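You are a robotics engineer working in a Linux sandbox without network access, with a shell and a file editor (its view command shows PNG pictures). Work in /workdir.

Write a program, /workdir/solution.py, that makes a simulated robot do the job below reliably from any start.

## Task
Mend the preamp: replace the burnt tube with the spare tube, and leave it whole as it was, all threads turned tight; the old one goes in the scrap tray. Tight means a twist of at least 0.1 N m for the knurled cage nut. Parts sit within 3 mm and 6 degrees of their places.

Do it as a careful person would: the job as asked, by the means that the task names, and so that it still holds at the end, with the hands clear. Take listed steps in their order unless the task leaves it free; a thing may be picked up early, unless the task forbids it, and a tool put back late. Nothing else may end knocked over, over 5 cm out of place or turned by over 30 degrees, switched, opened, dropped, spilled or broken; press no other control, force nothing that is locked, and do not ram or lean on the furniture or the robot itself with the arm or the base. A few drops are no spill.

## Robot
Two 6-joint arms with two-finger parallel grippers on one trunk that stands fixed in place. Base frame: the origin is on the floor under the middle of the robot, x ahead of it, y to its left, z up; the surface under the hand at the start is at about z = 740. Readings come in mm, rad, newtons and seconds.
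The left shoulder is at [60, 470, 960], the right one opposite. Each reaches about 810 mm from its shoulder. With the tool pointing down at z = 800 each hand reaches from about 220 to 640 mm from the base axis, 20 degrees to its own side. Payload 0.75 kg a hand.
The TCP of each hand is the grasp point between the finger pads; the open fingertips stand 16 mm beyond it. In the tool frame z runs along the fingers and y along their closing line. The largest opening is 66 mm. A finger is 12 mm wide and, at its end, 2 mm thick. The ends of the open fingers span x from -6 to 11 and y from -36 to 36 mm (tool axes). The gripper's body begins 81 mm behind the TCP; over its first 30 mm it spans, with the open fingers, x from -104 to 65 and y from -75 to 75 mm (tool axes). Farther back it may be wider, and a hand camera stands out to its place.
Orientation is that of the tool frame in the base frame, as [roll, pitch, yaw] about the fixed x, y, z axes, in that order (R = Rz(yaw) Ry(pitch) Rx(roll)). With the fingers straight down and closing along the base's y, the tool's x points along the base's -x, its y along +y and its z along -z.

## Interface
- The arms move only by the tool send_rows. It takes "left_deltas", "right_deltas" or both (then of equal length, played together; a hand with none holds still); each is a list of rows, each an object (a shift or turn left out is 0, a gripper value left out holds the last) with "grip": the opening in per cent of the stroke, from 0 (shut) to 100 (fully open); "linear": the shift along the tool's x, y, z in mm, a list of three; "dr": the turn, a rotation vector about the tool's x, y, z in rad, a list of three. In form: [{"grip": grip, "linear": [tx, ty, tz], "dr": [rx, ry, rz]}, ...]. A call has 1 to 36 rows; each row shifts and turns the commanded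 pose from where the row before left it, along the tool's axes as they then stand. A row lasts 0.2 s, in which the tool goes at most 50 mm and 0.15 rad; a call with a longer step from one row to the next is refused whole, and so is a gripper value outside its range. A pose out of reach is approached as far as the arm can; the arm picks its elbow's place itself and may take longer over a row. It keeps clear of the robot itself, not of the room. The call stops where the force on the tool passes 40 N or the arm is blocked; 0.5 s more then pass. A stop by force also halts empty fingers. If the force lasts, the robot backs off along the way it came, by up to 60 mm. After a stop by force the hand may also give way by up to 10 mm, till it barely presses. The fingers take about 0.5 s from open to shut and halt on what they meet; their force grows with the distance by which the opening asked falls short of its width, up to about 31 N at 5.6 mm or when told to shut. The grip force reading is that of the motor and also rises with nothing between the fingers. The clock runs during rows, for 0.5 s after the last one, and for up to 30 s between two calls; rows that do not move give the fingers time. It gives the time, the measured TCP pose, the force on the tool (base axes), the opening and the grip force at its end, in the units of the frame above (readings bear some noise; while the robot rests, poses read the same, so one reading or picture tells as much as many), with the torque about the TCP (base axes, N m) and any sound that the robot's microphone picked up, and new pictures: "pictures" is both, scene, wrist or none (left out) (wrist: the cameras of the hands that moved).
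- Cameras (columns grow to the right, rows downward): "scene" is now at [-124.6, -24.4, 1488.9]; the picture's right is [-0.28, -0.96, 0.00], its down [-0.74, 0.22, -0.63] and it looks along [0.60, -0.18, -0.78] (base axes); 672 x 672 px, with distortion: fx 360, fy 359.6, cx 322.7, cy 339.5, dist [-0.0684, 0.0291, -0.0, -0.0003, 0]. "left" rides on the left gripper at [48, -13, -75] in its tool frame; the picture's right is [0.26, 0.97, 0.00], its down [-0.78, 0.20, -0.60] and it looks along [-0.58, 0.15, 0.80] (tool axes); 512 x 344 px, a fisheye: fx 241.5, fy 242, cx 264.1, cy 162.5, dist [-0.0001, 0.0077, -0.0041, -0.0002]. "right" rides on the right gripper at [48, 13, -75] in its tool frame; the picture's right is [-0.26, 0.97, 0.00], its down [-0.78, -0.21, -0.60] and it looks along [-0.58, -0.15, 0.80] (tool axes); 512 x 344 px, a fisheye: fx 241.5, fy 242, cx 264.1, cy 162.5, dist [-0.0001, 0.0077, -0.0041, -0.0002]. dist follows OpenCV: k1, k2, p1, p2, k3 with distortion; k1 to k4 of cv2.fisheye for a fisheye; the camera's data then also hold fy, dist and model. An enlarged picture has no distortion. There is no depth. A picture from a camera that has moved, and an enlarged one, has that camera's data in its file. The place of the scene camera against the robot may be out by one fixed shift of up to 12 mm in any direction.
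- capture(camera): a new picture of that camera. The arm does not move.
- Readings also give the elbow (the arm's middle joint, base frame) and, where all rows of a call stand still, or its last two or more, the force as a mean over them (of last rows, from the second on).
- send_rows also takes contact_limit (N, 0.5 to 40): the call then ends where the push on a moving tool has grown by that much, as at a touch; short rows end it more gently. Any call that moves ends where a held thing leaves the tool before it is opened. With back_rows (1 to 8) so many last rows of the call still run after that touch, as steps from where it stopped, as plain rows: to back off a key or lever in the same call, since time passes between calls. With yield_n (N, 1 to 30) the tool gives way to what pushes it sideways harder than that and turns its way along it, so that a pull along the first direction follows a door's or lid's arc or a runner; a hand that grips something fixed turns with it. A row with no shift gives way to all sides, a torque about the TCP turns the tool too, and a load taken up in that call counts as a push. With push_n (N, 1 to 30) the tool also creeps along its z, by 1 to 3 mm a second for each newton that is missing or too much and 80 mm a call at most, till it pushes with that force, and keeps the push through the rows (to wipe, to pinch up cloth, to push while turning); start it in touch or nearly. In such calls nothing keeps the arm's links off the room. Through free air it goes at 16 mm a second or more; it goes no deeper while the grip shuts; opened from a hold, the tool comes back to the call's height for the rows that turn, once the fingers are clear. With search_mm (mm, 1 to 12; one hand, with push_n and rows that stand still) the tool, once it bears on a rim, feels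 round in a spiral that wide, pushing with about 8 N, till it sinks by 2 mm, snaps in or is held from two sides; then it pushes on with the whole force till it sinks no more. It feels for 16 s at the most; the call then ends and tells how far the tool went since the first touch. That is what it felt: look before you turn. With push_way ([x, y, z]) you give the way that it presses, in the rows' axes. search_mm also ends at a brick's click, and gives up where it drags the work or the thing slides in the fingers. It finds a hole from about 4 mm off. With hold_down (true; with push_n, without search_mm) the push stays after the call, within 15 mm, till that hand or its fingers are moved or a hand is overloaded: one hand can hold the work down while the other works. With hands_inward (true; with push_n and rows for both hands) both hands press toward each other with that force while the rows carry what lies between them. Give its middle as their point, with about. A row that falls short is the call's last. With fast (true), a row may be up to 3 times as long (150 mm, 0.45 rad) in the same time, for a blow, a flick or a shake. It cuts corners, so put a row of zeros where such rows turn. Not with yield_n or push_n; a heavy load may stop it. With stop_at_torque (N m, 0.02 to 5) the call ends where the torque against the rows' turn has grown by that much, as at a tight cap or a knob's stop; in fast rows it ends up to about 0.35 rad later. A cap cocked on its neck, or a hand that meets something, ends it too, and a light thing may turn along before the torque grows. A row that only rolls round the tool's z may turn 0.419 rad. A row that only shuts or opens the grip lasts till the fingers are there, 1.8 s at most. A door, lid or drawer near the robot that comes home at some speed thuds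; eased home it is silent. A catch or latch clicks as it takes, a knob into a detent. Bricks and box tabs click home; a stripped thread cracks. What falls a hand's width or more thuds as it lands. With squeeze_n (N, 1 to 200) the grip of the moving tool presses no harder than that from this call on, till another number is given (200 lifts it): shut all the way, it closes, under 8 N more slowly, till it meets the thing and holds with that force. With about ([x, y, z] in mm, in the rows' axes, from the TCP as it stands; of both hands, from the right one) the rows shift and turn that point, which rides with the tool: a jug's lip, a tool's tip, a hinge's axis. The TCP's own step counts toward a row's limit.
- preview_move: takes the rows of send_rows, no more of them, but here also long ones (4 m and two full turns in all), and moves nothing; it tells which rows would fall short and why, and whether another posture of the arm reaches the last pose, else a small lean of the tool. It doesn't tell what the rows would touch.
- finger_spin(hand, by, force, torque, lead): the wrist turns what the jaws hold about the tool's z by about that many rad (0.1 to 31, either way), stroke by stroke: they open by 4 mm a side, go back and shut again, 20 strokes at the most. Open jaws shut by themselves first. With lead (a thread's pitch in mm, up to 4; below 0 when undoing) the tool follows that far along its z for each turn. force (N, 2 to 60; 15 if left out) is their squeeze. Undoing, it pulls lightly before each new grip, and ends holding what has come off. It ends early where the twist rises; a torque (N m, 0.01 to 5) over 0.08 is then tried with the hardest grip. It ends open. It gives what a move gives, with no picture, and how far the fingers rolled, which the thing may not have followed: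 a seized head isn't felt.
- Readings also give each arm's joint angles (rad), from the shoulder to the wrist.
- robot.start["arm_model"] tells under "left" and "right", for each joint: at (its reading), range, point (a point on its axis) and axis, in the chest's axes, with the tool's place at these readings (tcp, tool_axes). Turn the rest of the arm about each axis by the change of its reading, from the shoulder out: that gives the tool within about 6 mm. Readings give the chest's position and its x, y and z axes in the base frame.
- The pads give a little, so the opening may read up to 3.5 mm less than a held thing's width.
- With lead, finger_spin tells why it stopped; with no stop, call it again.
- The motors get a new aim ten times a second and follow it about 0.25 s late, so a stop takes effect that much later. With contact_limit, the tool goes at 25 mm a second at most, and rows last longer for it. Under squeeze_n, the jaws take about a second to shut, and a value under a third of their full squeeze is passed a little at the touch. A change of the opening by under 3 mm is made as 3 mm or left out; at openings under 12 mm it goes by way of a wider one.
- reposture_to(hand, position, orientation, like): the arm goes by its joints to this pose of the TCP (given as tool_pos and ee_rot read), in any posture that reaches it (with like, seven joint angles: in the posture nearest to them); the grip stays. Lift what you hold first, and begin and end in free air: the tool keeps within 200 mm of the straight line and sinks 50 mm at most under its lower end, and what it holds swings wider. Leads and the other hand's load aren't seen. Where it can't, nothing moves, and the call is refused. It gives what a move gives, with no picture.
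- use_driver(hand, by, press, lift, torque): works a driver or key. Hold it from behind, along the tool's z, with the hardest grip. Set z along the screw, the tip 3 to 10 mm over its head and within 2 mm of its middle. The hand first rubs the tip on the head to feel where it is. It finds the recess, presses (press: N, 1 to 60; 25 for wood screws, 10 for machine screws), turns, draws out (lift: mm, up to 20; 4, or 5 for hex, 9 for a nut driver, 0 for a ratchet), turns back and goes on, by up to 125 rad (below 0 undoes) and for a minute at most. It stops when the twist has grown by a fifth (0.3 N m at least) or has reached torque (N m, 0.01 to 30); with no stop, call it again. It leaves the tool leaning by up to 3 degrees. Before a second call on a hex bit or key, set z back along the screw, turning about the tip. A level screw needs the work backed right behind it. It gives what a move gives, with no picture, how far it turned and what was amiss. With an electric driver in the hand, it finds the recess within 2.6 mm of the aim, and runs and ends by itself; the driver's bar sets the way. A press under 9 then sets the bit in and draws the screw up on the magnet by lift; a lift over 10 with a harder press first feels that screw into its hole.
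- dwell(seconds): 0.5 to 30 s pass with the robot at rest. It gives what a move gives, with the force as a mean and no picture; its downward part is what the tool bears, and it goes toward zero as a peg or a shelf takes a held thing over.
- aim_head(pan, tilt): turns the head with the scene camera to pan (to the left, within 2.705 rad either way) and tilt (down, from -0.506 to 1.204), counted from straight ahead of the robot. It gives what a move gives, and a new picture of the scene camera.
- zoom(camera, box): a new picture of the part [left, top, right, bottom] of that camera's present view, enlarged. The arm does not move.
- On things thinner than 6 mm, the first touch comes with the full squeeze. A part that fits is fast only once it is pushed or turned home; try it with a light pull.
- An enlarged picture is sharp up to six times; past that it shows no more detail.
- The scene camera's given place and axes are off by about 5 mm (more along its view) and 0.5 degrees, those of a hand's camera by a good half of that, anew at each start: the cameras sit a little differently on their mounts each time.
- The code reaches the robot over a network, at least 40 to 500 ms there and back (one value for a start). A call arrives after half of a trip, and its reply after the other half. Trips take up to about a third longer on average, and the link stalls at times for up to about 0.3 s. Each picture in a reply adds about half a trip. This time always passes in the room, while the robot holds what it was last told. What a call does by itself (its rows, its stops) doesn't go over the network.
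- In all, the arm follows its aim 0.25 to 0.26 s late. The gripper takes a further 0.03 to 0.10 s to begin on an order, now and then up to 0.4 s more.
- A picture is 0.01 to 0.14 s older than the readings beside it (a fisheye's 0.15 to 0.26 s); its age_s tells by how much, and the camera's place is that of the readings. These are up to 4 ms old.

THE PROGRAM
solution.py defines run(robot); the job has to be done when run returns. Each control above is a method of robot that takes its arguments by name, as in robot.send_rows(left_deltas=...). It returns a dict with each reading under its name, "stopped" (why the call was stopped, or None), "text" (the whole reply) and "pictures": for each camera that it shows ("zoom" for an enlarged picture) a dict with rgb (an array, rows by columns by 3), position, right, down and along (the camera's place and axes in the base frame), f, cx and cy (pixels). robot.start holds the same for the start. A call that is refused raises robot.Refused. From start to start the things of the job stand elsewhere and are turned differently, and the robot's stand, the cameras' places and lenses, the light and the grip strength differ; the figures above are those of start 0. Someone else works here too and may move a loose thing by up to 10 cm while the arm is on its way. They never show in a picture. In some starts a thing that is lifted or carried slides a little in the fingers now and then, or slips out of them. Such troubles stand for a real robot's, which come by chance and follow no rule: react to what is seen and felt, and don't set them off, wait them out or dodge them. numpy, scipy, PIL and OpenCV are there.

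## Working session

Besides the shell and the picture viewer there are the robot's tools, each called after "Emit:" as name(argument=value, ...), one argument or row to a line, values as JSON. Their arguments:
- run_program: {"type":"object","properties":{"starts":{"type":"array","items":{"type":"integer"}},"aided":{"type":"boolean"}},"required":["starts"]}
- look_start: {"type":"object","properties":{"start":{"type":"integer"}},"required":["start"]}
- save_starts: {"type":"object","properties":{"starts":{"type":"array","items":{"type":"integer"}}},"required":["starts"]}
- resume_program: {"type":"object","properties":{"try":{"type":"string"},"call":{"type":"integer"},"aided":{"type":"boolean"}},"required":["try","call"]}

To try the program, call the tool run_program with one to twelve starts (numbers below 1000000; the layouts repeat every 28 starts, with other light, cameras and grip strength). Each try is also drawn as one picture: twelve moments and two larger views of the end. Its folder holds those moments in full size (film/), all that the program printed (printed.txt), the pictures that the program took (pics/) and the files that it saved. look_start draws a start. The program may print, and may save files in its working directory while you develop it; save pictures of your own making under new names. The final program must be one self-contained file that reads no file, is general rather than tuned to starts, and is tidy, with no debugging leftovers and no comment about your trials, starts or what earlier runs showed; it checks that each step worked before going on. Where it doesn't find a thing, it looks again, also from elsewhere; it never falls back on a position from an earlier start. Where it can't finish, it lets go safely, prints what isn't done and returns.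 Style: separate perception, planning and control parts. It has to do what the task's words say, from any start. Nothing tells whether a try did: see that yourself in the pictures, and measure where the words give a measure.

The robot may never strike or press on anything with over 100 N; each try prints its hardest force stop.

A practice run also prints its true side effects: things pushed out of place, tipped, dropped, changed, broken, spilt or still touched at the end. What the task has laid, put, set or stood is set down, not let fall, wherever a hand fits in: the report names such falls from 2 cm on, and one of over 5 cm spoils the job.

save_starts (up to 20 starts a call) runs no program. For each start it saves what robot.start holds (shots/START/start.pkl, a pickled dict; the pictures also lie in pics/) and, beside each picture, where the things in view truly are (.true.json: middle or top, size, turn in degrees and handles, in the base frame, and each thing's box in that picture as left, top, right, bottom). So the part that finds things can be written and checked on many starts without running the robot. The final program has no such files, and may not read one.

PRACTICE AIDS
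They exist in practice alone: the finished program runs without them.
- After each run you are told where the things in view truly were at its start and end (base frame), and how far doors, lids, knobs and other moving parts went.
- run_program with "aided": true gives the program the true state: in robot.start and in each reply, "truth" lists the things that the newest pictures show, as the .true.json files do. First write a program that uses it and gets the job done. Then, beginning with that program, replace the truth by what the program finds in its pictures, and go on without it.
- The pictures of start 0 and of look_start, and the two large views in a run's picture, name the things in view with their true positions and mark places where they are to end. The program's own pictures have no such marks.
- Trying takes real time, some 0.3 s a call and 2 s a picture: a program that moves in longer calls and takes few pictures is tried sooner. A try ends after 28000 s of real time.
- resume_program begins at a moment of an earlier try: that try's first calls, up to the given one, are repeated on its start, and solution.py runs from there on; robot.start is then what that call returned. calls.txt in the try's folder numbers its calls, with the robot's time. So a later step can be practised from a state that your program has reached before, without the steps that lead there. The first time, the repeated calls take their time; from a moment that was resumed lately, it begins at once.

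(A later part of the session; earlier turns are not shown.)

```bash
cd /workdir && cat src/a_geom.py src/ba_vision.py
```

```text
"""Mends the preamp: nuts, cage and clamp bar off, burnt tube into the scrap tray, spare in, all back and tight.

Perception fits solid models of the things to the edges in the pictures. Planning picks grasps, places and routes
that keep clear of all known things. Control moves the soft arms by what the cameras show, and picks each step from
where the parts are, so that it goes on after a setback.
"""
import itertools

import cv2
import numpy as np
from scipy.ndimage import map_coordinates
from scipy.spatial import ConvexHull
from scipy.spatial.transform import Rotation


class Setback(Exception):
    """A step did not work."""


# ======================================================================
# Geometry helpers (mm, rad; poses are 4x4 matrices)
# ======================================================================

X, Y, Z = np.eye(3)
DEG = np.pi / 180
DOWN = np.diag([-1.0, 1.0, -1.0])


def rot(vector):
    return Rotation.from_rotvec(np.array(vector, float)).as_matrix()


def rotvec(matrix):
    return Rotation.from_matrix(matrix).as_rotvec()


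def from_axes(axes):
    """The exact rotation nearest to three axes that are given in rounded figures."""
    return Rotation.from_matrix(np.array(axes, float).T).as_matrix()


def pose(position=(0, 0, 0), rotation=np.eye(3)):
    result = np.eye(4)
    result[:3, :3] = rotation
    result[:3, 3] = position
    return result


def inv(frame):
    return pose(-frame[:3, :3].T @ frame[:3, 3], frame[:3, :3].T)


def carry(frame, points):
    return np.asarray(points, float) @ frame[:3, :3].T + frame[:3, 3]


def shifted(frame, shift):
    return pose(shift) @ frame


def twist_pose(twist, pivot):
    """The motion that turns by twist[3:] about pivot and shifts by twist[:3]."""
    turn = rot(twist[3:])
    return pose(pivot - turn @ pivot + twist[:3], turn)


def motions_about(pivot, shifts, turns):
    """twist_pose for many shifts and turns at once."""
    motions = np.tile(np.eye(4), (len(turns), 1, 1))
    motions[:, :3, :3] = Rotation.from_rotvec(turns).as_matrix()
    motions[:, :3, 3] = pivot - motions[:, :3, :3] @ pivot + shifts
    return motions


def twist_between(start, end):
    return np.r_[end[:3, 3] - start[:3, 3], rotvec(end[:3, :3] @ start[:3, :3].T)]


def unit(vectors):
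    vectors = np.asarray(vectors, float)
    return vectors / (np.linalg.norm(vectors, axis=-1, keepdims=True) + 1e-12)


def norm(vector):
    return float(np.linalg.norm(vector))


def wrap(angle, period=2 * np.pi):
    return (angle + period / 2) % period - period / 2


def ramp(values, zero, one):
    return np.clip((values - zero) / (one - zero), 0, 1)


def lattice(xs, ys, zs, spacing):
    """Points that fill a box, its faces included; each extent is a pair of limits or one number."""
    lines = [np.linspace(np.min(extent), np.max(extent), int(np.ceil(np.ptp(extent) / spacing)) + 1)
             for extent in (xs, ys, zs)]
    return np.stack(np.meshgrid(*lines, indexing="ij"), -1).reshape(-1, 3)


def angles(count):
    return np.linspace(-np.pi, np.pi, count, endpoint=False)


def circle(radius, z, x=0.0, y=0.0):
    around = angles(12)
    return np.c_[x + radius * np.cos(around), y + radius * np.sin(around), z + 0 * around]


def yaw_of(frame):
    return float(np.arctan2(frame[1, 0], frame[0, 0]))


def flat(position, yaw):
    return pose(position, rot(Z * yaw))


def upright(position, yaw, pitch=0.0):
    """A tool pose that points down, turned by yaw and then leaned by pitch about its closing line."""
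    return pose(position, rot(Z * yaw) @ DOWN @ rot(Y * pitch))


# ======================================================================
# Perception: cameras, solid models and edge fitting
# ======================================================================


class View:
    """One picture with its lens and its pose in the base frame."""

    def __init__(self, picture, finest=np.inf):
        """finest is the longest focal length (pixels) that is of use; a finer picture is scaled down to it."""
        scale = min(1.0, finest / picture["f"])
        self.rgb = cv2.resize(np.asarray(picture["rgb"]), None, fx=scale, fy=scale, interpolation=cv2.INTER_AREA)
        self.height, self.width = self.rgb.shape[:2]
        self.frame = pose(picture["position"], from_axes([picture["right"], picture["down"], picture["along"]]))
        self.focal = scale * np.array([picture["f"], picture.get("fy", picture["f"])])
        self.centre = scale * (np.array([picture["cx"], picture["cy"]]) + 0.5) - 0.5
        self.fisheye = picture.get("model") == "fisheye"
        self.dist = np.zeros(5)
        given = np.asarray(picture.get("dist", []), float)
        self.dist[:len(given)] = given
        self.tones = cv2.GaussianBlur(np.sqrt(self.rgb.astype(np.float32) / 255), (0, 0), 0.7)

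    @property
    def eye(self):
        return self.frame[:3, 3]

    def _gain(self, square):
        k = self.dist
        if self.fisheye:
            return 1 + square * (k[0] + square * (k[1] + square * (k[2] + square * k[3])))
        return 1 + square * (k[0] + square * (k[1] + square * k[4]))

    def _skew(self, plane):
        x, y = plane[..., 0], plane[..., 1]
        p, q = self.dist[2:4]
        square = x * x + y * y
        return np.stack([2 * p * x * y + q * (square + 2 * x * x),
                         2 * q * x * y + p * (square + 2 * y * y)], -1)

    def project(self, points):
        local = carry(inv(self.frame), points)
        if self.fisheye:
            radius = np.linalg.norm(local[..., :2], axis=-1, keepdims=True) + 1e-9
            angle = np.minimum(np.arctan2(radius, local[..., 2:]), 1.7)
            plane = local[..., :2] / radius * angle * self._gain(angle ** 2)
        else:
            plane = np.clip(local[..., :2] / np.maximum(local[..., 2:], 1e-3), -4, 4)
            plane = plane * self._gain((plane ** 2).sum(-1, keepdims=True)) + self._skew(plane)
        return plane * self.focal + self.centre

    def rays(self, pixels):
        seen = (np.asarray(pixels, float) - self.centre) / self.focal
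        plane = seen
        for _ in range(6):
            skew = 0 if self.fisheye else self._skew(plane)
            plane = (seen - skew) / self._gain((plane ** 2).sum(-1, keepdims=True))
        if self.fisheye:
            angle = np.linalg.norm(plane, axis=-1, keepdims=True) + 1e-9
            local = np.concatenate([plane / angle * np.sin(angle), np.cos(angle)], -1)
        else:
            local = unit(np.concatenate([plane, np.ones_like(plane[..., :1])], -1))
        return local @ self.frame[:3, :3].T

    def on_level(self, pixels, height):
        rays = self.rays(pixels)
        return self.eye + rays * (height - self.eye[2]) / rays[..., 2:]

    def shows(self, pixels, margin=4):
        pixels = np.asarray(pixels)
        inside = ((pixels > margin) & (pixels < np.array([self.width, self.height]) - 1 - margin)).all(-1)
        if self.fisheye:
            inside &= np.linalg.norm(pixels - [self.width / 2, self.height / 2], axis=-1) < 0.48 * self.width
        return inside

    def box_round(self, points, margin, least):
        """A square of the picture, for enlarging, that holds the points; None where it would be too large."""
        pixels = self.project(points)
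        low, high = pixels.min(0), pixels.max(0)
        half = max((high - low).max() / 2 + margin, least / 2)
        if half > 0.4 * self.height:
            return None
        middle = np.clip((low + high) / 2, half, np.array([self.width, self.height]) - half)
        return [int(edge) for edge in (*(middle - half), *(middle + half))]

    def sample(self, pixels, image=None):
        pixels = np.asarray(pixels, np.float32)
        return cv2.remap(self.tones if image is None else image, pixels[..., 0], pixels[..., 1],
                         cv2.INTER_LINEAR, borderMode=cv2.BORDER_REPLICATE)


def tone(red, green, blue):
    return np.sqrt(np.array([red, green, blue]) / 255)


UNKNOWN = np.full(3, np.nan)
SHINY = np.full(3, -1.0)


class Box:
    def __init__(self, xs, ys, zs, colour, fillet=0.0, weight=1.0):
        self.low, self.high = self.bounds = np.sort(np.array([xs, ys, zs], float)).T
        self.colour, self.fillet, self.weight = colour, fillet, weight

    def hit(self, eye, rays):
        first, second = (self.low - eye) / rays, (self.high - eye) / rays
        near, far = np.minimum(first, second).max(1), np.maximum(first, second).min(1)
        return np.where((near < far) & (near > 0), near, np.inf)

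    def distance(self, points):
        return _outside(np.maximum(self.low - points, points - self.high))

    def surface(self):
        points = lattice(*zip(self.low, self.high), 16)
        return points[self.distance(points) > -0.1]

    def edges(self, eye, spacing):
        low, high = self.low + self.fillet, self.high - self.fillet
        points, ways = [], []
        for axis in range(3):
            count = int((high[axis] - low[axis] - 2) / spacing) + 1
            steps = low[axis] + (high[axis] - low[axis]) * (np.arange(count) + 1) / (count + 1)
            for first in (low, high):
                for second in (low, high):
                    line = np.empty((count, 3))
                    line[:, axis] = steps
                    line[:, axis - 1], line[:, axis - 2] = first[axis - 1], second[axis - 2]
                    points.append(line)
                    ways.append(np.tile(np.eye(3)[axis], (count, 1)))
        return _rounded(np.vstack(points), np.vstack(ways), eye, (low + high) / 2, self.fillet)


class Cylinder:
    """Upright in its part's frame."""

    def __init__(self, x, y, radius, zs, colour, fillet=0.0, weight=1.0):
        self.middle, self.radius, self.zs = np.array([x, y], float), radius, zs
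        self.bounds = np.array([(x - radius, y - radius, zs[0]), (x + radius, y + radius, zs[1])])
        self.colour, self.fillet, self.weight = colour, fillet, weight

    def hit(self, eye, rays):
        offset = eye[:2] - self.middle
        a, b = (rays[:, :2] ** 2).sum(1) + 1e-12, rays[:, :2] @ offset
        square = b * b - a * (offset @ offset - self.radius ** 2)
        root = np.sqrt(np.maximum(square, 0))
        first, second = (self.zs[0] - eye[2]) / rays[:, 2], (self.zs[1] - eye[2]) / rays[:, 2]
        near = np.maximum((-b - root) / a, np.minimum(first, second))
        far = np.minimum((-b + root) / a, np.maximum(first, second))
        return np.where((square > 0) & (near < far) & (near > 0), near, np.inf)

    def distance(self, points):
        radial = np.linalg.norm(points[..., :2] - self.middle, axis=-1) - self.radius
        return _outside(np.stack([radial, np.maximum(self.zs[0] - points[..., 2], points[..., 2] - self.zs[1])], -1))

    def surface(self):
        return np.vstack([circle(self.radius, z, *self.middle) for z in lattice(0, 0, self.zs, 18)[:, 2]])

    def edges(self, eye, spacing):
        radius, low, high = self.radius - self.fillet, self.zs[0] + self.fillet, self.zs[1] - self.fillet
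        around = angles(max(10, int(8 * self.radius / spacing)))
        ring = np.c_[np.cos(around), np.sin(around), 0 * around]
        axis = np.r_[self.middle, 0]
        points = [axis + ring * radius + Z * level for level in (low, high)]
        ways = [np.cross(Z, ring)] * 2
        offset = eye[:2] - self.middle
        count = int((high - low) / spacing)
        if norm(offset) > 1.2 * self.radius and count:
            levels = low + (high - low) * (np.arange(count) + 0.5) / count
            for sign in (-1, 1):
                angle = np.arctan2(offset[1], offset[0]) + sign * np.arccos(self.radius / norm(offset))
                points.append(axis + radius * np.array([np.cos(angle), np.sin(angle), 0]) + np.outer(levels, Z))
                ways.append(np.tile(Z, (count, 1)))
        return _rounded(np.vstack(points), np.vstack(ways), eye, axis + Z * (low + high) / 2, self.fillet)


class Dome:
    """A ball on its part's upright axis, of which the outline of the upper half shows."""

    fillet, weight = 0.0, 1.0

    def __init__(self, z, radius, colour):
        self.middle, self.radius, self.colour = Z * z, radius, colour

    def hit(self, eye, rays):
        along = rays @ (self.middle - eye)
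        square = along ** 2 - norm(self.middle - eye) ** 2 + self.radius ** 2
        return np.where((square > 0) & (along > 0), along - np.sqrt(np.maximum(square, 0)), np.inf)

    def edges(self, eye, spacing):
        sight, sine = unit(eye - self.middle), self.radius / norm(eye - self.middle)
        around = Rotation.from_rotvec(np.outer(angles(int(7 * self.radius / spacing)), sight))
        outward = around.apply(unit(np.cross(sight, X + 0.3 * Y)))
        points = self.middle + self.radius * (sine * sight + np.sqrt(1 - sine ** 2) * outward)
        upper = points[:, 2] > self.middle[2] - 4
        return points[upper], np.cross(sight, outward)[upper], outward[upper]


class Hull:
    """A convex body; the ridges, pairs of corner numbers, are the edges that may be fitted."""

    fillet = 0.0

    def __init__(self, corners, colour=UNKNOWN, ridges=()):
        self.corners, self.colour, self.ridges = np.array(corners, float), colour, ridges
        self.bounds, self.weight = self.corners, 1.0 if ridges else 0.0
        self.planes = np.unique(ConvexHull(self.corners).equations.round(6), axis=0)

    def hit(self, eye, rays):
        slope = rays @ self.planes[:, :3].T
        reach = -(self.planes[:, :3] @ eye + self.planes[:, 3]) / np.where(slope == 0, 1e-12, slope)
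        near, far = np.where(slope < 0, reach, -np.inf).max(1), np.where(slope < 0, np.inf, reach).min(1)
        return np.where((near < far) & (far > 0), np.maximum(near, 0), np.inf)

    def distance(self, points):
        return (points @ self.planes[:, :3].T + self.planes[:, 3]).max(-1)

    def edges(self, eye, spacing):
        points, ways = [], []
        for ridge in self.ridges:
            start, end = self.corners[list(ridge)]
            count = int(norm(end - start) / spacing) + 1
            points.append(start + np.outer((np.arange(count) + 1) / (count + 1), end - start))
            ways.append(np.tile(unit(end - start), (count, 1)))
        return _rounded(np.vstack(points), np.vstack(ways), eye, self.corners.mean(0), 0.0)


def _outside(excess):
    """The signed distance from a body, given by how far points exceed it along each of its axes."""
    return np.linalg.norm(np.maximum(excess, 0), axis=-1) + np.minimum(excess.max(-1), 0)


def _rounded(points, ways, eye, middle, fillet):
    """Edge points moved out to where a rounded edge shows its outline."""
    outward = unit(np.cross(ways, points - eye))
    outward *= np.sign(((points - middle) * outward).sum(1, keepdims=True) + 1e-9)
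    return points + outward * fillet, ways, outward


def cast(eye, rays, scene):
    """Depth and nominal colour of what each ray meets; scene is a list of (solids, pose)."""
    depth, colour = np.full(len(rays), np.inf), np.tile(WOOD, (len(rays), 1))
    for solids, frame in scene:
        local_eye, local_rays = carry(inv(frame), eye), rays @ frame[:3, :3] + 1e-12
        for solid in solids:
            reach = solid.hit(local_eye, local_rays)
            nearer = reach < depth
            depth[nearer], colour[nearer] = reach[nearer], solid.colour
    return depth, colour


def visible_edges(view, bodies, others):
    """Points, directions, expected colour steps (zero: any step) and weights of the bodies' visible edges."""
    found = []
    for solids, frame in bodies:
        eye = carry(inv(frame), view.eye)
        spacing = float(np.clip(6 * norm(eye) / view.focal[0], 1.5, 4.0))
        for solid in solids:
            if solid.weight:
                points, ways, outward = solid.edges(eye, spacing)
                found.append(np.c_[carry(frame, points), ways @ frame[:3, :3].T, outward @ frame[:3, :3].T,
                                   np.tile([solid.fillet, solid.weight], (len(points), 1))])
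    found = np.vstack(found)
    found = found[view.shows(view.project(found[:, :3]))]
    points, ways, outward, fillet, weight = found[:, :3], found[:, 3:6], found[:, 6:9], found[:, 9], found[:, 10]
    distance = np.linalg.norm(points - view.eye, axis=1)
    aside = (np.maximum(1.3 * distance / view.focal[0], 0.3) + 0.5 * fillet)[:, None]
    scene = list(bodies) + list(others)
    inner_depth, inner = cast(view.eye, unit(points - outward * aside - view.eye), scene)
    outer_depth, outer = cast(view.eye, unit(points + outward * aside - view.eye), scene)
    slack = 2 + 5 * aside[:, 0]
    keep = (np.abs(inner_depth - distance) < slack + 4) & (outer_depth > distance - slack)
    shiny = (inner[:, 0] < 0) & (outer[:, 0] >= 0)
    steps = np.where(shiny[:, None] | (outer[:, :1] < 0), 0, np.nan_to_num(outer - inner))
    keep &= shiny | (np.linalg.norm(steps, axis=1) > 0.12)
    keep &= np.abs((unit(points - view.eye) * ways).sum(1)) < 0.96
    return points[keep], outward[keep], ways[keep], steps[keep], weight[keep]


class Fit:
    """The motion about a pivot that brings a model onto the picture, and how well it lies there."""

    def __init__(self, twist, pivot, covariance, count, support):
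        self.twist, self.motion, self.covariance = twist, twist_pose(twist, pivot), covariance
        self.count, self.support, self.merit = count, support, support * count ** 0.3

    def holds(self, support=0.5, count=12):
        return self.support >= support and self.count >= count


def agreement(change, steps):
    """How much of each change of colour goes the way of the expected step."""
    size = np.linalg.norm(change, axis=-1) + 1e-6
    along = np.where(steps.any(-1), np.maximum((change * unit(steps)).sum(-1), 0), 0.9 * size)
    return along * (along / size) ** 2


def edge_responses(view, points, outward, ways, steps, reach):
    """For each edge point, how well the picture shows its colour step at offsets across the edge."""
    pixels = view.project(points)
    along = unit(view.project(points + 0.1 * ways) - pixels)
    across = along[:, ::-1] * [1, -1]
    across *= np.sign(((view.project(points + 0.1 * outward) - pixels) * across).sum(1, keepdims=True))
    offsets = np.arange(-reach - 1, reach + 1.25, 0.5)
    lines = pixels[:, None] + offsets[None, :, None] * across[:, None]
    profile = sum(view.sample(lines + side * along[:, None]) for side in (-1, 0, 1)) / 3
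    change = profile[:, 4:] - profile[:, :-4]
    response = agreement(change, steps[:, None])
    return pixels, across, offsets[2:-2], response


def edge_peaks(offsets, response, count=3):
    """The strongest local maxima of each response: their offsets and strengths (0 to 1)."""
    before, here, after = response[:, :-2], response[:, 1:-1], response[:, 2:]
    height = np.where((here >= before) & (here > after), here, 0)
    place = offsets[1:-1] + 0.25 * (before - after) / np.minimum(before - 2 * here + after, -1e-9)
    best = np.argsort(-height, axis=1)[:, :count]
    height, place = np.take_along_axis(height, best, 1), np.take_along_axis(place, best, 1)
    strength = height ** 2 / (height ** 2 + 0.04 ** 2) * height / (height[:, :1] + 1e-9) ** 0.5 / (height + 1e-9) ** 0.5
    return np.where(height > 0, place, 0), strength


def fit_edges(view, bodies, others, pivot, spread, reaches=(8, 5, 3), start=None):
    """Moves the bodies together till their edges lie on those of the picture.

    spread is the prior: standard deviations (or a covariance) of shift and turn about pivot.
    """
    spread = np.asarray(spread, float)
    covariance = spread if spread.ndim == 2 else np.diag(spread ** 2)
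    prior = np.linalg.inv(covariance)
    twist = np.zeros(6) if start is None else np.r_[carry(start, pivot) - pivot, rotvec(start[:3, :3])]
    for reach in reaches:
        moved = [(solids, twist_pose(twist, pivot) @ frame) for solids, frame in bodies]
        points, outward, ways, steps, weight = visible_edges(view, moved, others)
        if len(points) < 6:
            return Fit(np.zeros(6), pivot, covariance, len(points), 0.0)
        pixels, across, offsets, response = edge_responses(view, points, outward, ways, steps, reach)
        place, strength = edge_peaks(offsets, response)
        slope = np.stack([((view.project(points + 0.01 * axis) - pixels) * across).sum(1) * 100
                          for axis in np.eye(3)], 1)
        jacobian = np.c_[slope, np.cross(points - pivot - twist[:3], slope)]
        worth = 0.5 / (1 + len(points) / 120)
        step = np.zeros(6)
        for width in np.geomspace(0.6 * reach, max(0.7, 0.2 * reach), 8):
            miss = place - (jacobian @ step)[:, None]
            belief = strength * np.exp(-0.5 * (miss / width) ** 2)
            belief /= belief.sum(1, keepdims=True) + 0.15
            share = belief.sum(1)
            goal = (belief * place).sum(1) / (share + 1e-9)
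            trust = worth * share * weight
            information = jacobian.T @ (jacobian * trust[:, None]) + prior
            step = np.linalg.solve(information, jacobian.T @ (trust * goal) - prior @ twist)
        twist = twist + step
    support = float(np.average((strength * (np.abs(miss) < 1.3)).max(1), weights=weight))
    return Fit(twist, pivot, np.linalg.inv(information), len(points), support)


def best_motion(view, bodies, others, motions, stride):
    """That one of many motions which lays the bodies' edges best on the picture, judged at a grain of stride pixels."""
    points, outward, _, steps, weight = visible_edges(view, bodies, others)
    if len(points) < 6:
        return np.eye(4)
    chosen = slice(None, None, 1 + len(points) // 260)
    points, outward, steps, weight = points[chosen], outward[chosen], steps[chosen], weight[chosen]
    across = unit(view.project(points + 0.1 * outward) - view.project(points)) * stride
    soft, scores = cv2.GaussianBlur(view.tones, (0, 0), 0.5 * stride), []
    for batch in np.array_split(motions, 1 + len(motions) // 1000):
        pixels = view.project(points @ batch[:, :3, :3].transpose(0, 2, 1) + batch[:, None, :3, 3])
        response = agreement(view.sample(pixels + across, soft) - view.sample(pixels - across, soft), steps)
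        scores.append((response ** 2 / (response ** 2 + 0.07 ** 2) * weight).sum(1))
    return motions[np.concatenate(scores).argmax()]


def search_picture(view, bodies, others, pivot, reach, rolls=(0.0,), stride=2.0):
    """The turn about the camera that lays the bodies best on the picture, within reach pixels."""
    sight = unit(pivot - view.eye)
    first = unit(np.cross(sight, view.frame[:3, 1]))
    aside = patch((-reach, reach), (-reach, reach), 0, stride) @ [first, np.cross(sight, first), sight] / view.focal[0]
    return best_motion(view, bodies, others, np.vstack([motions_about(view.eye, 0, aside) @ twist_pose(
        np.r_[0, 0, 0, sight * roll], view.eye) for roll in rolls]), stride)


def search_level(view, bodies, others, pivot, reach, turn):
    """The level shift (within reach mm) and turn (within turn rad) that lay the bodies best on the picture."""
    step = max(1.2, reach / 12)
    shifts = patch((-reach, reach), (-reach, reach), 0, step)
    motions = [motions_about(pivot, shifts, np.tile(Z * yaw, (len(shifts), 1)))
               for yaw in lattice(0, 0, (-turn, turn), 0.045)[:, 2]]
    return best_motion(view, bodies, others, np.vstack(motions),
                       max(1.5, 0.7 * step * view.focal[0] / norm(pivot - view.eye)))
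```

```bash
cd /workdir && cat src/bb_parts.py src/bc_find.py
```

```text
# ======================================================================
# Perception: models of the things
# ======================================================================

WOOD, BLACK, TEAL, GREY = tone(225, 180, 125), tone(40, 37, 40), tone(50, 75, 85), tone(88, 82, 76)
RED, GOLD, SILVER, CREAM = tone(140, 58, 40), tone(190, 145, 40), tone(190, 180, 175), tone(140, 115, 85)
IVORY, BROWN, SCARLET, PAPER = tone(170, 155, 130), tone(160, 112, 68), tone(185, 48, 42), tone(200, 185, 165)
AMBER = tone(135, 85, 35)

TABLE = 740.0
POST_Y, SOCKET_YS, PITCH, THREAD = 88.0, (-47.0, 0.0, 47.0), 1.0, 6.0
DECK, POST_TOP, TUBE_FOOT, BAR_FOOT, CAGE_FOOT, NUT_FOOT = 50.3, 143.0, 52.0, 123.0, 51.0, 135.0
NUT_HEIGHT, BAR_HEIGHT, CAGE_TOP, HANDLE_TOP, TUBE_HEIGHT, TRAY_FLOOR = 12.0, 9.0, 84.0, 100.5, 77.0, 4.0


def finger_solids(opening, colour=UNKNOWN, margin=0.0):
    """Both fingers in the tool frame, grown by margin."""
    solids = []
    for side in (-1, 1):
        wedge = np.array([(-1.1, 0, 15), (8.4, 0, 15), (-1.1, 2.4, 15), (8.4, 2.4, 15),
                          (-20.8, 5.4, -40), (19, 5.4, -40), (-20.8, 27.5, -40), (19, 27.5, -40)])
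        wedge += margin * np.array([(x, y, z) for z in (1, 0) for y in (-1, 1) for x in (-1, 1)])
        root = np.array([(x, y, z) for y in (5, 29) for x, z in
                         ((17, -32), (25, -33), (30, -39), (30, -48), (22, -80), (-28, -80), (-28, -52), (-21, -38))],
                        float)
        for corners in (wedge, root):
            corners[:, 1] = side * (corners[:, 1] + opening / 2)
        solids += [Hull(wedge, colour, () if margin else ((0, 1), (0, 4), (3, 7))), Hull(root)]
    return solids


def patch(xs, ys, z, spacing=4.0):
    return lattice(xs, ys, z, spacing)


def border(xs, ys, z, spacing=4.0):
    return np.vstack([patch(x, ys, z, spacing) for x in xs] + [patch(xs, y, z, spacing) for y in ys])


class Thing:
    """A thing with its model and its place in the frame of what bears it: the preamp, a hand, or the table.

    solids are what the cameras see and bulk is what the hands keep clear of. rest is its frame against
    the spot where it lies on the table. marks are level sets of points over that spot, each with the
    shade it shows. A turn by period about the upright leaves it looking the same, and each of its reversals
    much the same. berth is the room that is kept round it, and opening how wide the fingers come to it.

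    A part of the preamp has a seat there: it is clear of the rest rise mm above it, begins to fit entry mm
    above it with its point at the height lead, and goes home under the presses (N). After a fall it may lie
    askew: its first guesses may then be out by play (rad), and when it is let go at one of the tilts in
    topples it drops flat.
    """

    solids, bulk, marks, rest, period, reversals = [], [], [], np.eye(4), 2 * np.pi, ()
    weight, berth, width, opening, squeeze = 0.0, 50.0, 0.0, 0.0, 30
    rise, entry, lead, presses = 45.0, 0.0, 0.0, ()
    fallen, tumbled, askew, on_edge, play, topples = False, False, False, False, 0.15, ()

    def __init__(self, name, place=None, bearer=None):
        self.name, self.place, self.bearer = name, place, bearer
        self.seat, self.seated = None if bearer is None else place.copy(), bearer is not None
        self.doubt, self.last, self.denials = 5.0, None, 0
        corners = np.vstack([solid.bounds for solid in self.bulk])
        self.extent = Box(*zip(corners.min(0), corners.max(0)), UNKNOWN)

    @property
    def known(self):
        return self.place is not None and (not isinstance(self.bearer, Thing) or self.bearer.known)

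    @property
    def frame(self):
        return self.place if self.bearer is None else self.bearer.frame @ self.place

    @property
    def body(self):
        return self.solids, self.frame

    @property
    def corners(self):
        return carry(self.frame, lattice(*zip(self.extent.low, self.extent.high), 1000))

    @property
    def centre(self):
        return self.extent.bounds.mean(0)

    @property
    def middle(self):
        return carry(self.frame, self.centre)

    @property
    def shade(self):
        return self.marks[0][0] if self.marks else None

    @property
    def surface(self):
        """Points on its bulk, in its own frame."""
        return np.unique(np.vstack([solid.surface() for solid in self.bulk]).round(2), axis=0)

    @property
    def spot(self):
        return self.frame @ inv(self.rest)

    def put(self, frame):
        self.place = frame if self.bearer is None else inv(self.bearer.frame) @ frame

    def hand_to(self, bearer):
        frame = self.frame
        self.bearer = bearer
        self.put(frame)

    def lay(self, spot, level=TABLE):
        self.bearer, self.place = None, flat((*spot[:2, 3], level), yaw_of(spot)) @ self.rest

    def lose(self, fallen=False):
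        self.last, self.bearer, self.place = self.frame, None, None
        self.fallen, self.seated, self.askew, self.on_edge = fallen, False, False, False
        self.tumbled |= fallen

    def turned(self, vector):
        """The motion, in its own frame, that turns it about its centre."""
        return twist_pose(np.r_[0, 0, 0, vector], self.centre)


class Preamp(Thing):
    """Without its loose parts; the origin lies on the table under the middle socket, x points to its back."""

    bulk = [Box((-39, 116), (-110, 110), (1, DECK), TEAL, 1.5),
            Box((60.9, 107.7), (7.2, 82.7), (40, 95.8), BLACK, 4),
            *(Cylinder(86, y, 12, (40, 90.3), SILVER, 2) for y in (-35.3, -75.2)),
            *(Cylinder(0, y, 4.8, (40, BAR_FOOT - 2), SHINY, weight=0.6) for y in (-POST_Y, POST_Y)),
            *(Cylinder(0, y, 2.9, (BAR_FOOT - 2, POST_TOP - 2), SHINY, weight=0.6) for y in (-POST_Y, POST_Y))]
    solids = [*bulk, Box((-39.4, -39), (-109, 109), (2, DECK - 1), CREAM, weight=0),
              *(Cylinder(0, y, 17, (40, 62.3), IVORY) for y in SOCKET_YS)]
    marks = [("pale", np.vstack([circle(6, 90, 86, y) for y in (-35.3, -75.2)])),
             ("dark", patch((70, 102), (14, 76), 95)),
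             ("teal", patch(-34, (-104, 104), DECK)),
             ("not dark", np.vstack([patch((-39, 0), y, 0) for y in (-124, 124)]))]
    closed_marks = [*marks, ("pale", patch((-2, 2), (-18, 18), CAGE_FOOT + HANDLE_TOP)),
                    ("dark", border((-22, 22), (-102, 102), NUT_FOOT))]


class Cage(Thing):
    ends = sorted([side * slot + edge for side in (-1, 1) for slot in (40, 54, 68) for edge in (-3.7, 3.7)]
                  + [-106, 106])
    sheet = (CAGE_TOP - 1.5, CAGE_TOP)
    handle = Box((-6.5, 6.5), (-23, 23), (CAGE_TOP - 2, HANDLE_TOP), SILVER, 2)
    solids = [handle]
    for first in range(0, len(ends), 2):
        solids.append(Box((-17, 17), ends[first:first + 2], sheet, BLACK))
    for side in (-1, 1):
        solids += [Box((side * 17, side * 28), (-106, 106), sheet, BLACK),
                   Box((-28, 28), (side * 103, side * 106), (0, sheet[0]), BLACK),
                   Box((side * 24, side * 27), (-103, 103), (2, sheet[0] - 1), UNKNOWN, weight=0)]
    bulk = [handle, Box((-28, 28), (-106, 106), (0, CAGE_TOP), BLACK)]
    marks = [("pale", patch((-2, 2), (-18, 18), HANDLE_TOP)), ("dark", border((-22, 22), (-100, 100), CAGE_TOP)),
             ("not dark", border((-42, 42), (-122, 122), CAGE_TOP))]
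    period, weight, width, opening = np.pi, 2.8, 13.5, 30.0
    rise, entry, lead, presses, play = 105.0, 10.0, CAGE_TOP, (4, 6), 0.06


class Bar(Thing):
    bulk = [Box((-12.2, 12.2), (-98, 98), (0, BAR_HEIGHT), RED)]
    solids = [*bulk, *(Cylinder(0, y, radius, (BAR_HEIGHT - 0.1, BAR_HEIGHT + 0.05), BLACK, weight=0.6)
                       for y, radius in ((-POST_Y, 3.4), (POST_Y, 3.4), *((y, 5.0) for y in SOCKET_YS)))]
    marks = [("red", border((-8, 8), (-93, 93), BAR_HEIGHT)), ("not red", border((-24, 24), (-110, 110), BAR_HEIGHT))]
    period, weight, entry, presses, topples = np.pi, 0.5, 20.0, (2, 4), (-0.9,)

    @property
    def width(self):
        return 8.0 if self.on_edge else 23.0

    @property
    def opening(self):
        return self.width + 15


class Nut(Thing):
    bulk = [Cylinder(0, 0, 9.7, (0, NUT_HEIGHT), GOLD, 0.7)]
    solids = [*bulk, *(Cylinder(0, 0, 2.6, (face - 0.05, face + 0.05), SHINY) for face in (0, NUT_HEIGHT))]
    marks = [("gold", circle(6, NUT_HEIGHT)), ("not gold", circle(20, NUT_HEIGHT / 2))]
    period, weight, width, opening, squeeze = 0.0, 0.3, 18.2, 29.0, 200
    play, topples, misses = 0.25, (-0.75, -0.55, -0.3, 0.3, 0.55, 0.75), 0

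    @property
    def wrong_way_up(self):
        """Its faces look alike, but only one takes the thread."""
        return self.tumbled and self.misses >= 3


class Tube(Thing):
    """The origin lies between the ends of the pins, z points to the tip."""

    solids = [Cylinder(0, 0, 7.5, (0, 11.5), UNKNOWN, weight=0), Cylinder(0, 0, 14.5, (11.5, 27), BLACK, 1),
              Cylinder(0, 0, 7.3, (31, 54), GREY, weight=0.7), Dome(58, 13.2, SHINY)]
    bulk = [Cylinder(0, 0, 9, (0, 12), BLACK), Cylinder(0, 0, 14, (12, 63), BLACK),
            Cylinder(0, 0, 9, (63, 70), BLACK), Cylinder(0, 0, 2.5, (70, TUBE_HEIGHT), BLACK)]
    rest = pose((-38.5, 0, 15.3), rot(Y * 92.5 * DEG))
    marks = [("black", patch((-24, -14), (-11, 11), 14, 2.5)), ("dim", patch((-6, 14), (-4, 4), 14, 2.5)),
             ("not dark", np.vstack([patch((-2, 14), y, 14) for y in (-14, 14)])),
             ("wood", border((-50, 48), (-26, 26), 8))]
    burnt_marks = [("dark", marks[0][1]), ("pale", patch((23, 27), (-4, 4), 23, 2))]
    reversals = flat(0 * X, np.pi), flat(-38.5 * X, np.pi)
    weight, berth, width, squeeze = 0.4, 110.0, 25.0, 26
    entry, presses = 11.0, (4, 8, 11, 14)

    @property
    def opening(self):
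        return 34.0 if self.askew and self.frame[2, 2] < 0.5 else 36.0

    def see_as_burnt(self):
        """A burnt tube's glass is brown and its dome white."""
        self.name = "burnt tube"
        self.solids = [*Tube.solids[:2], Cylinder(0, 0, 13, (27, 59), AMBER), Tube.solids[3]]
        self.marks = [("dim", patch((-24, 14), (-8, 8), 14, 2.5)), self.burnt_marks[1], Tube.marks[3]]


class Tray(Thing):
    bulk = [Box((-65, 65), (-45, 45), (0, TRAY_FLOOR), SCARLET),
            *(Box((side * 62, side * 65), (-45, 45), (0, 26), SCARLET) for side in (-1, 1)),
            *(Box((-65, 65), (side * 42, side * 45), (0, 26), SCARLET) for side in (-1, 1))]
    solids = [Hull([(x * (65 - taper), y * (45 - taper), z) for z, taper in ((0, 3), (26, 0))
                    for x, y in ((1, 1), (-1, 1), (-1, -1), (1, -1))], SCARLET,
                   [(first + side, first + (side + 1) % 4) for first in (0, 4) for side in range(4)])]
    marks = [("red", border((-60, 60), (-40, 40), 26)), ("red", patch((-40, 40), (-24, 24), 26, 8)),
             ("not red", border((-72, 72), (-52, 52), 26))]
    period, berth = np.pi, 70.0


class Stand(Thing):
    bulk = [Box((-30, 30), (-30, 30), (0, 18), BROWN)]
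    solids = [*bulk, Cylinder(0, 0, 10.5, (17.9, 18.05), tone(95, 62, 35))]
    marks = [("brown", border((-24, 24), (-24, 24), 18)), ("dim", circle(5, 18)),
             ("not brown", border((-42, 42), (-42, 42), 12)), ("wood", border((-46, 46), (-46, 46), 6))]
    period = np.pi / 2


class Leaflet(Thing):
    """The folded card behind the preamp; the origin is the middle of its front foot."""

    bulk = [Hull([(x, y, z) for y in (-210, 210) for x, z in ((0, 0), (193, 0), (125, 265), (135, 265))], PAPER)]
    solids = bulk
    marks = [("paper", patch(8, (-200, 200), 12)), ("not paper", patch(-14, (-200, 200), 0)),
             *(("paper", np.vstack([patch(z / 2, y, z) for y in (-203, 203)])) for z in (60, 140)),
             *(("not paper", np.vstack([patch(z / 2, y, z) for y in (-225, 225)])) for z in (30, 90))]


class Trunk(Thing):
    """The robot's own plate with the feet of its arms."""

    bulk = [Box((-300, 175), (-620, 620), (793, 834), UNKNOWN, weight=0),
            *(Cylinder(60, y, 105, (834, 925), UNKNOWN, weight=0) for y in (-470, 470))]
    solids = bulk


# ======================================================================
# Perception: finding things by their colours
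# ======================================================================

BENCH = (120.0, 860.0), (-480.0, 820.0)


def level_grid(area, level, cell):
    xs, ys = (np.arange(low, high + cell, cell) for low, high in area)
    return np.stack(np.meshgrid(xs, ys, [level], indexing="ij"), -1)[:, :, 0]


class Shades:
    """How much each pixel looks like each kind of surface (0 to 1), judged against the table's colour."""

    def __init__(self, view, covers=(), table=None):
        self.view = view
        self.pixels = np.stack(np.meshgrid(np.arange(0, view.width, 4), np.arange(0, view.height, 4)), -1) + 1.5
        self.rays = view.rays(self.pixels.reshape(-1, 2))
        ground = view.on_level(self.pixels, TABLE)
        bench = self.cover(covers) & (self.rays[:, 2].reshape(ground.shape[:2]) < -0.2)
        for axis, (low, high) in enumerate(BENCH):
            bench &= (ground[..., axis] > low) & (ground[..., axis] < high)
        colours = 255 * view.tones ** 2 + 2
        self.table = self._table_colour(view.sample(self.pixels, colours)[bench]) if table is None else table
        red, light, blue = (colours / self.table).transpose(2, 0, 1)
        green, blue = light / red, blue / light
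        cool = green * blue
        self.maps = {
            "dark": ramp(light, 0.55, 0.36) * ramp(cool, 0.85, 1.1),
            "black": ramp(light, 0.55, 0.36) * ramp(cool, 0.5, 0.8) * ramp(blue / green, 2.4, 1.8),
            "dim": ramp(light, 0.72, 0.5),
            "red": ramp(green, 0.8, 0.66),
            "gold": ramp(blue / green, 0.88, 0.72) * ramp(green, 0.6, 0.7) * ramp(light, 0.15, 0.3),
            "teal": ramp(green, 1.1, 1.35),
            "pale": ramp(cool, 1.1, 1.3) * ramp(light, 0.4, 0.7),
            "paper": ramp(cool, 1.12, 1.3) * ramp(green, 1.0, 1.1),
            "brown": ramp(green, 0.98, 0.9) * ramp(green, 0.7, 0.8) * ramp(light, 0.95, 0.8),
            "wood": (ramp(light, 0.3, 0.45) * ramp(green, 0.76, 0.84) * ramp(green, 1.28, 1.2)
                     * ramp(blue, 0.72, 0.82) * ramp(blue, 1.4, 1.28))}

    def cover(self, bodies):
        """Leaves out of account what these bodies hide."""
        seen = np.isinf(cast(self.view.eye, self.rays, bodies)[0]).reshape(self.pixels.shape[:2])
        seen &= self.view.shows(self.pixels, 1)
        self.seen = cv2.resize(seen.astype(np.float32), (self.view.width, self.view.height))
        return seen

    def share_seen(self, marks, spot):
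        pixels = self.view.project(carry(spot, np.vstack([points for _, points in marks])))[None]
        return float((self.view.sample(pixels, self.seen) * self.view.shows(pixels, 1)).mean())

    @staticmethod
    def _table_colour(colours):
        red, green, blue = colours.T
        woody = colours[(green > 0.62 * red) & (green < 0.93 * red)
                        & (blue > 0.35 * red) & (blue < 0.74 * red) & (red > 60)]
        if len(woody) < 30:
            woody = colours if len(colours) else (255 * WOOD[None] ** 2).astype(np.float32)
        return np.median(woody[woody[:, 0] >= np.median(woody[:, 0])], axis=0)

    def at(self, shade, points, unseen=0.5):
        """The shade where the points show; a shade's name may begin with 'not'."""
        pixels = self.view.project(points)
        value = self.view.sample(pixels, self.maps[shade.removeprefix("not ")])
        seen = self.view.sample(pixels, self.seen) * self.view.shows(pixels, 1)
        return seen * (1 - value if shade.startswith("not ") else value) + (1 - seen) * unseen

    def score(self, marks, spot):
        """How well the marks fit at one spot (0 to 1)."""
        shares = [self.at(shade, carry(spot, points)[None], 0.6).mean() for shade, points in marks]
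        return float(np.prod(shares)) ** (1 / len(marks))

    def matches(self, marks, area, yaws, level=TABLE, cell=3.0, count=3):
        """The spots in the area where the marks fit best, each with its score (0 to 1)."""
        pad = int(max(np.linalg.norm(points[:, :2], axis=1).max() for _, points in marks) / cell) + 2
        wide = [(low - pad * cell, high + pad * cell) for low, high in area]
        plans = [self.at(shade, level_grid(wide, level + points[0, 2], cell), 0.4).astype(np.float32)
                 for shade, points in marks]
        scores = np.ones((len(yaws), plans[0].shape[0] - 2 * pad, plans[0].shape[1] - 2 * pad), np.float32)
        for score, yaw in zip(scores, yaws):
            for plan, (_, points) in zip(plans, marks):
                kernel = np.zeros((2 * pad + 1, 2 * pad + 1), np.float32)
                cells = np.round(points @ rot(Z * yaw).T / cell).astype(int) + pad
                np.add.at(kernel, (cells[:, 0], cells[:, 1]), 1 / len(points))
                score *= np.maximum(cv2.matchTemplate(plan, kernel, cv2.TM_CCORR), 0)
        found, near = [], int(30 / cell)
        for _ in range(count):
            turn, row, column = np.unravel_index(scores.argmax(), scores.shape)
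            spot = flat((area[0][0] + row * cell, area[1][0] + column * cell, level), yaws[turn])
            found.append((float(scores.max()) ** (1 / len(marks)), spot))
            alike = np.abs(wrap(np.array(yaws) - yaws[turn])) < np.pi / 2
            scores[alike, max(row - near, 0):row + near, max(column - near, 0):column + near] = 0
        return found


def square(spot, half):
    return [(middle - half, middle + half) for middle in spot[:2, 3]]


def yaws_of(thing, step=9 * DEG):
    return np.arange(0, thing.period + 1e-6 - step / 2, step) if thing.period else [0.0]


def lay_by_picture(thing, spots, shades, others):
    """Lays a thing near the spot where the picture bears it out best; tells how well edges and marks do."""
    found = []
    for spot in spots:
        thing.lay(spot)
        start = search_level(shades.view, [thing.body], others, thing.middle, 15, 0.27 if thing.period else 0)
        fit = fit_edges(shades.view, [thing.body], others, thing.middle, (8, 8, 2, 0.02, 0.02, 0.15), (6, 4, 3),
                        start=start)
        spot = fit.motion @ thing.spot
        found.append((fit.support * fit.holds(0), shades.score(thing.marks, spot), spot))
    support, score, spot = max(found, key=lambda each: each[0] * each[1] ** 2)
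    thing.lay(spot)
    return support, score


class FreeTable:
    """How far each point of the table is from its rim and from anything that is not bare wood."""

    CELL = 4.0

    def __init__(self):
        self.grid = level_grid(BENCH, TABLE, self.CELL)
        self.top, self.bare, self.room = np.zeros((3, *self.grid.shape[:2]), np.float32)

    def cells(self, points):
        cells = np.round((points[..., :2] - [BENCH[0][0], BENCH[1][0]]) / self.CELL).astype(np.int32)
        return np.clip(cells, 0, np.array(self.room.shape, np.int32) - 1)

    def span(self, cells):
        return cv2.fillConvexPoly(np.zeros(self.room.shape, np.uint8),
                                  cv2.convexHull(cells[:, ::-1].astype(np.int32)), 1)

    def find_top(self, shades, footing):
        """The table's top spans the largest even patch of wood, the points that things stand on, and all between."""
        light = cv2.GaussianBlur(np.log(shades.view.sample(shades.view.project(self.grid)) + 0.05), (0, 0), 1)
        step = np.linalg.norm(np.gradient(light, axis=(0, 1)), axis=(0, 3))
        even = ((shades.at("wood", self.grid, unseen=0) > 0.5) & (step < 0.03)).astype(np.uint8)
        count, labels = cv2.connectedComponents(cv2.erode(even, np.ones((3, 3))), connectivity=4)
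        if count < 2:
            raise Setback("the table does not show")
        largest = 1 + np.bincount(labels.ravel())[1:].argmax()
        sure = np.vstack([np.argwhere(labels == largest), self.cells(footing)])
        within = np.flatnonzero(np.bincount(labels[(self.span(sure) > 0) & (labels > 0)]) > 20)
        self.top = self.span(np.vstack([sure, np.argwhere(np.isin(labels, within))]))

    def update(self, shades, footing):
        if not self.top.any():
            self.find_top(shades, footing)
        self.bare = shades.at("wood", self.grid, unseen=self.bare) * self.top
        bare = cv2.morphologyEx((self.bare > 0.5).astype(np.uint8), cv2.MORPH_CLOSE, np.ones((2, 2), np.uint8))
        bare[[0, -1], :], bare[:, [0, -1]] = 0, 0
        self.room = cv2.distanceTransform(bare, cv2.DIST_L2, 5) * self.CELL

    def distance(self, points):
        cells = self.cells(points)
        return self.room[cells[..., 0], cells[..., 1]]


def mottle(view, tube):
    """How uneven a tube's dome looks: a sound one mirrors the room, a burnt one is an even milky white."""
    sight = unit(carry(tube.frame, 63 * Z) - view.eye)
    side = unit(np.cross(sight, X))
    disc = patch((-8, 8), (-8, 8), 0, 0.8)
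    disc = disc[np.linalg.norm(disc, axis=1) < 8]
    points = carry(tube.frame, 66 * Z) + disc[:, :1] * side + disc[:, 1:2] * np.cross(sight, side)
    light = view.sample(view.project(points)[None]).mean(-1) ** 2
    return float(np.subtract(*np.percentile(light, [80, 20])) / (np.median(light) + 0.02))
```

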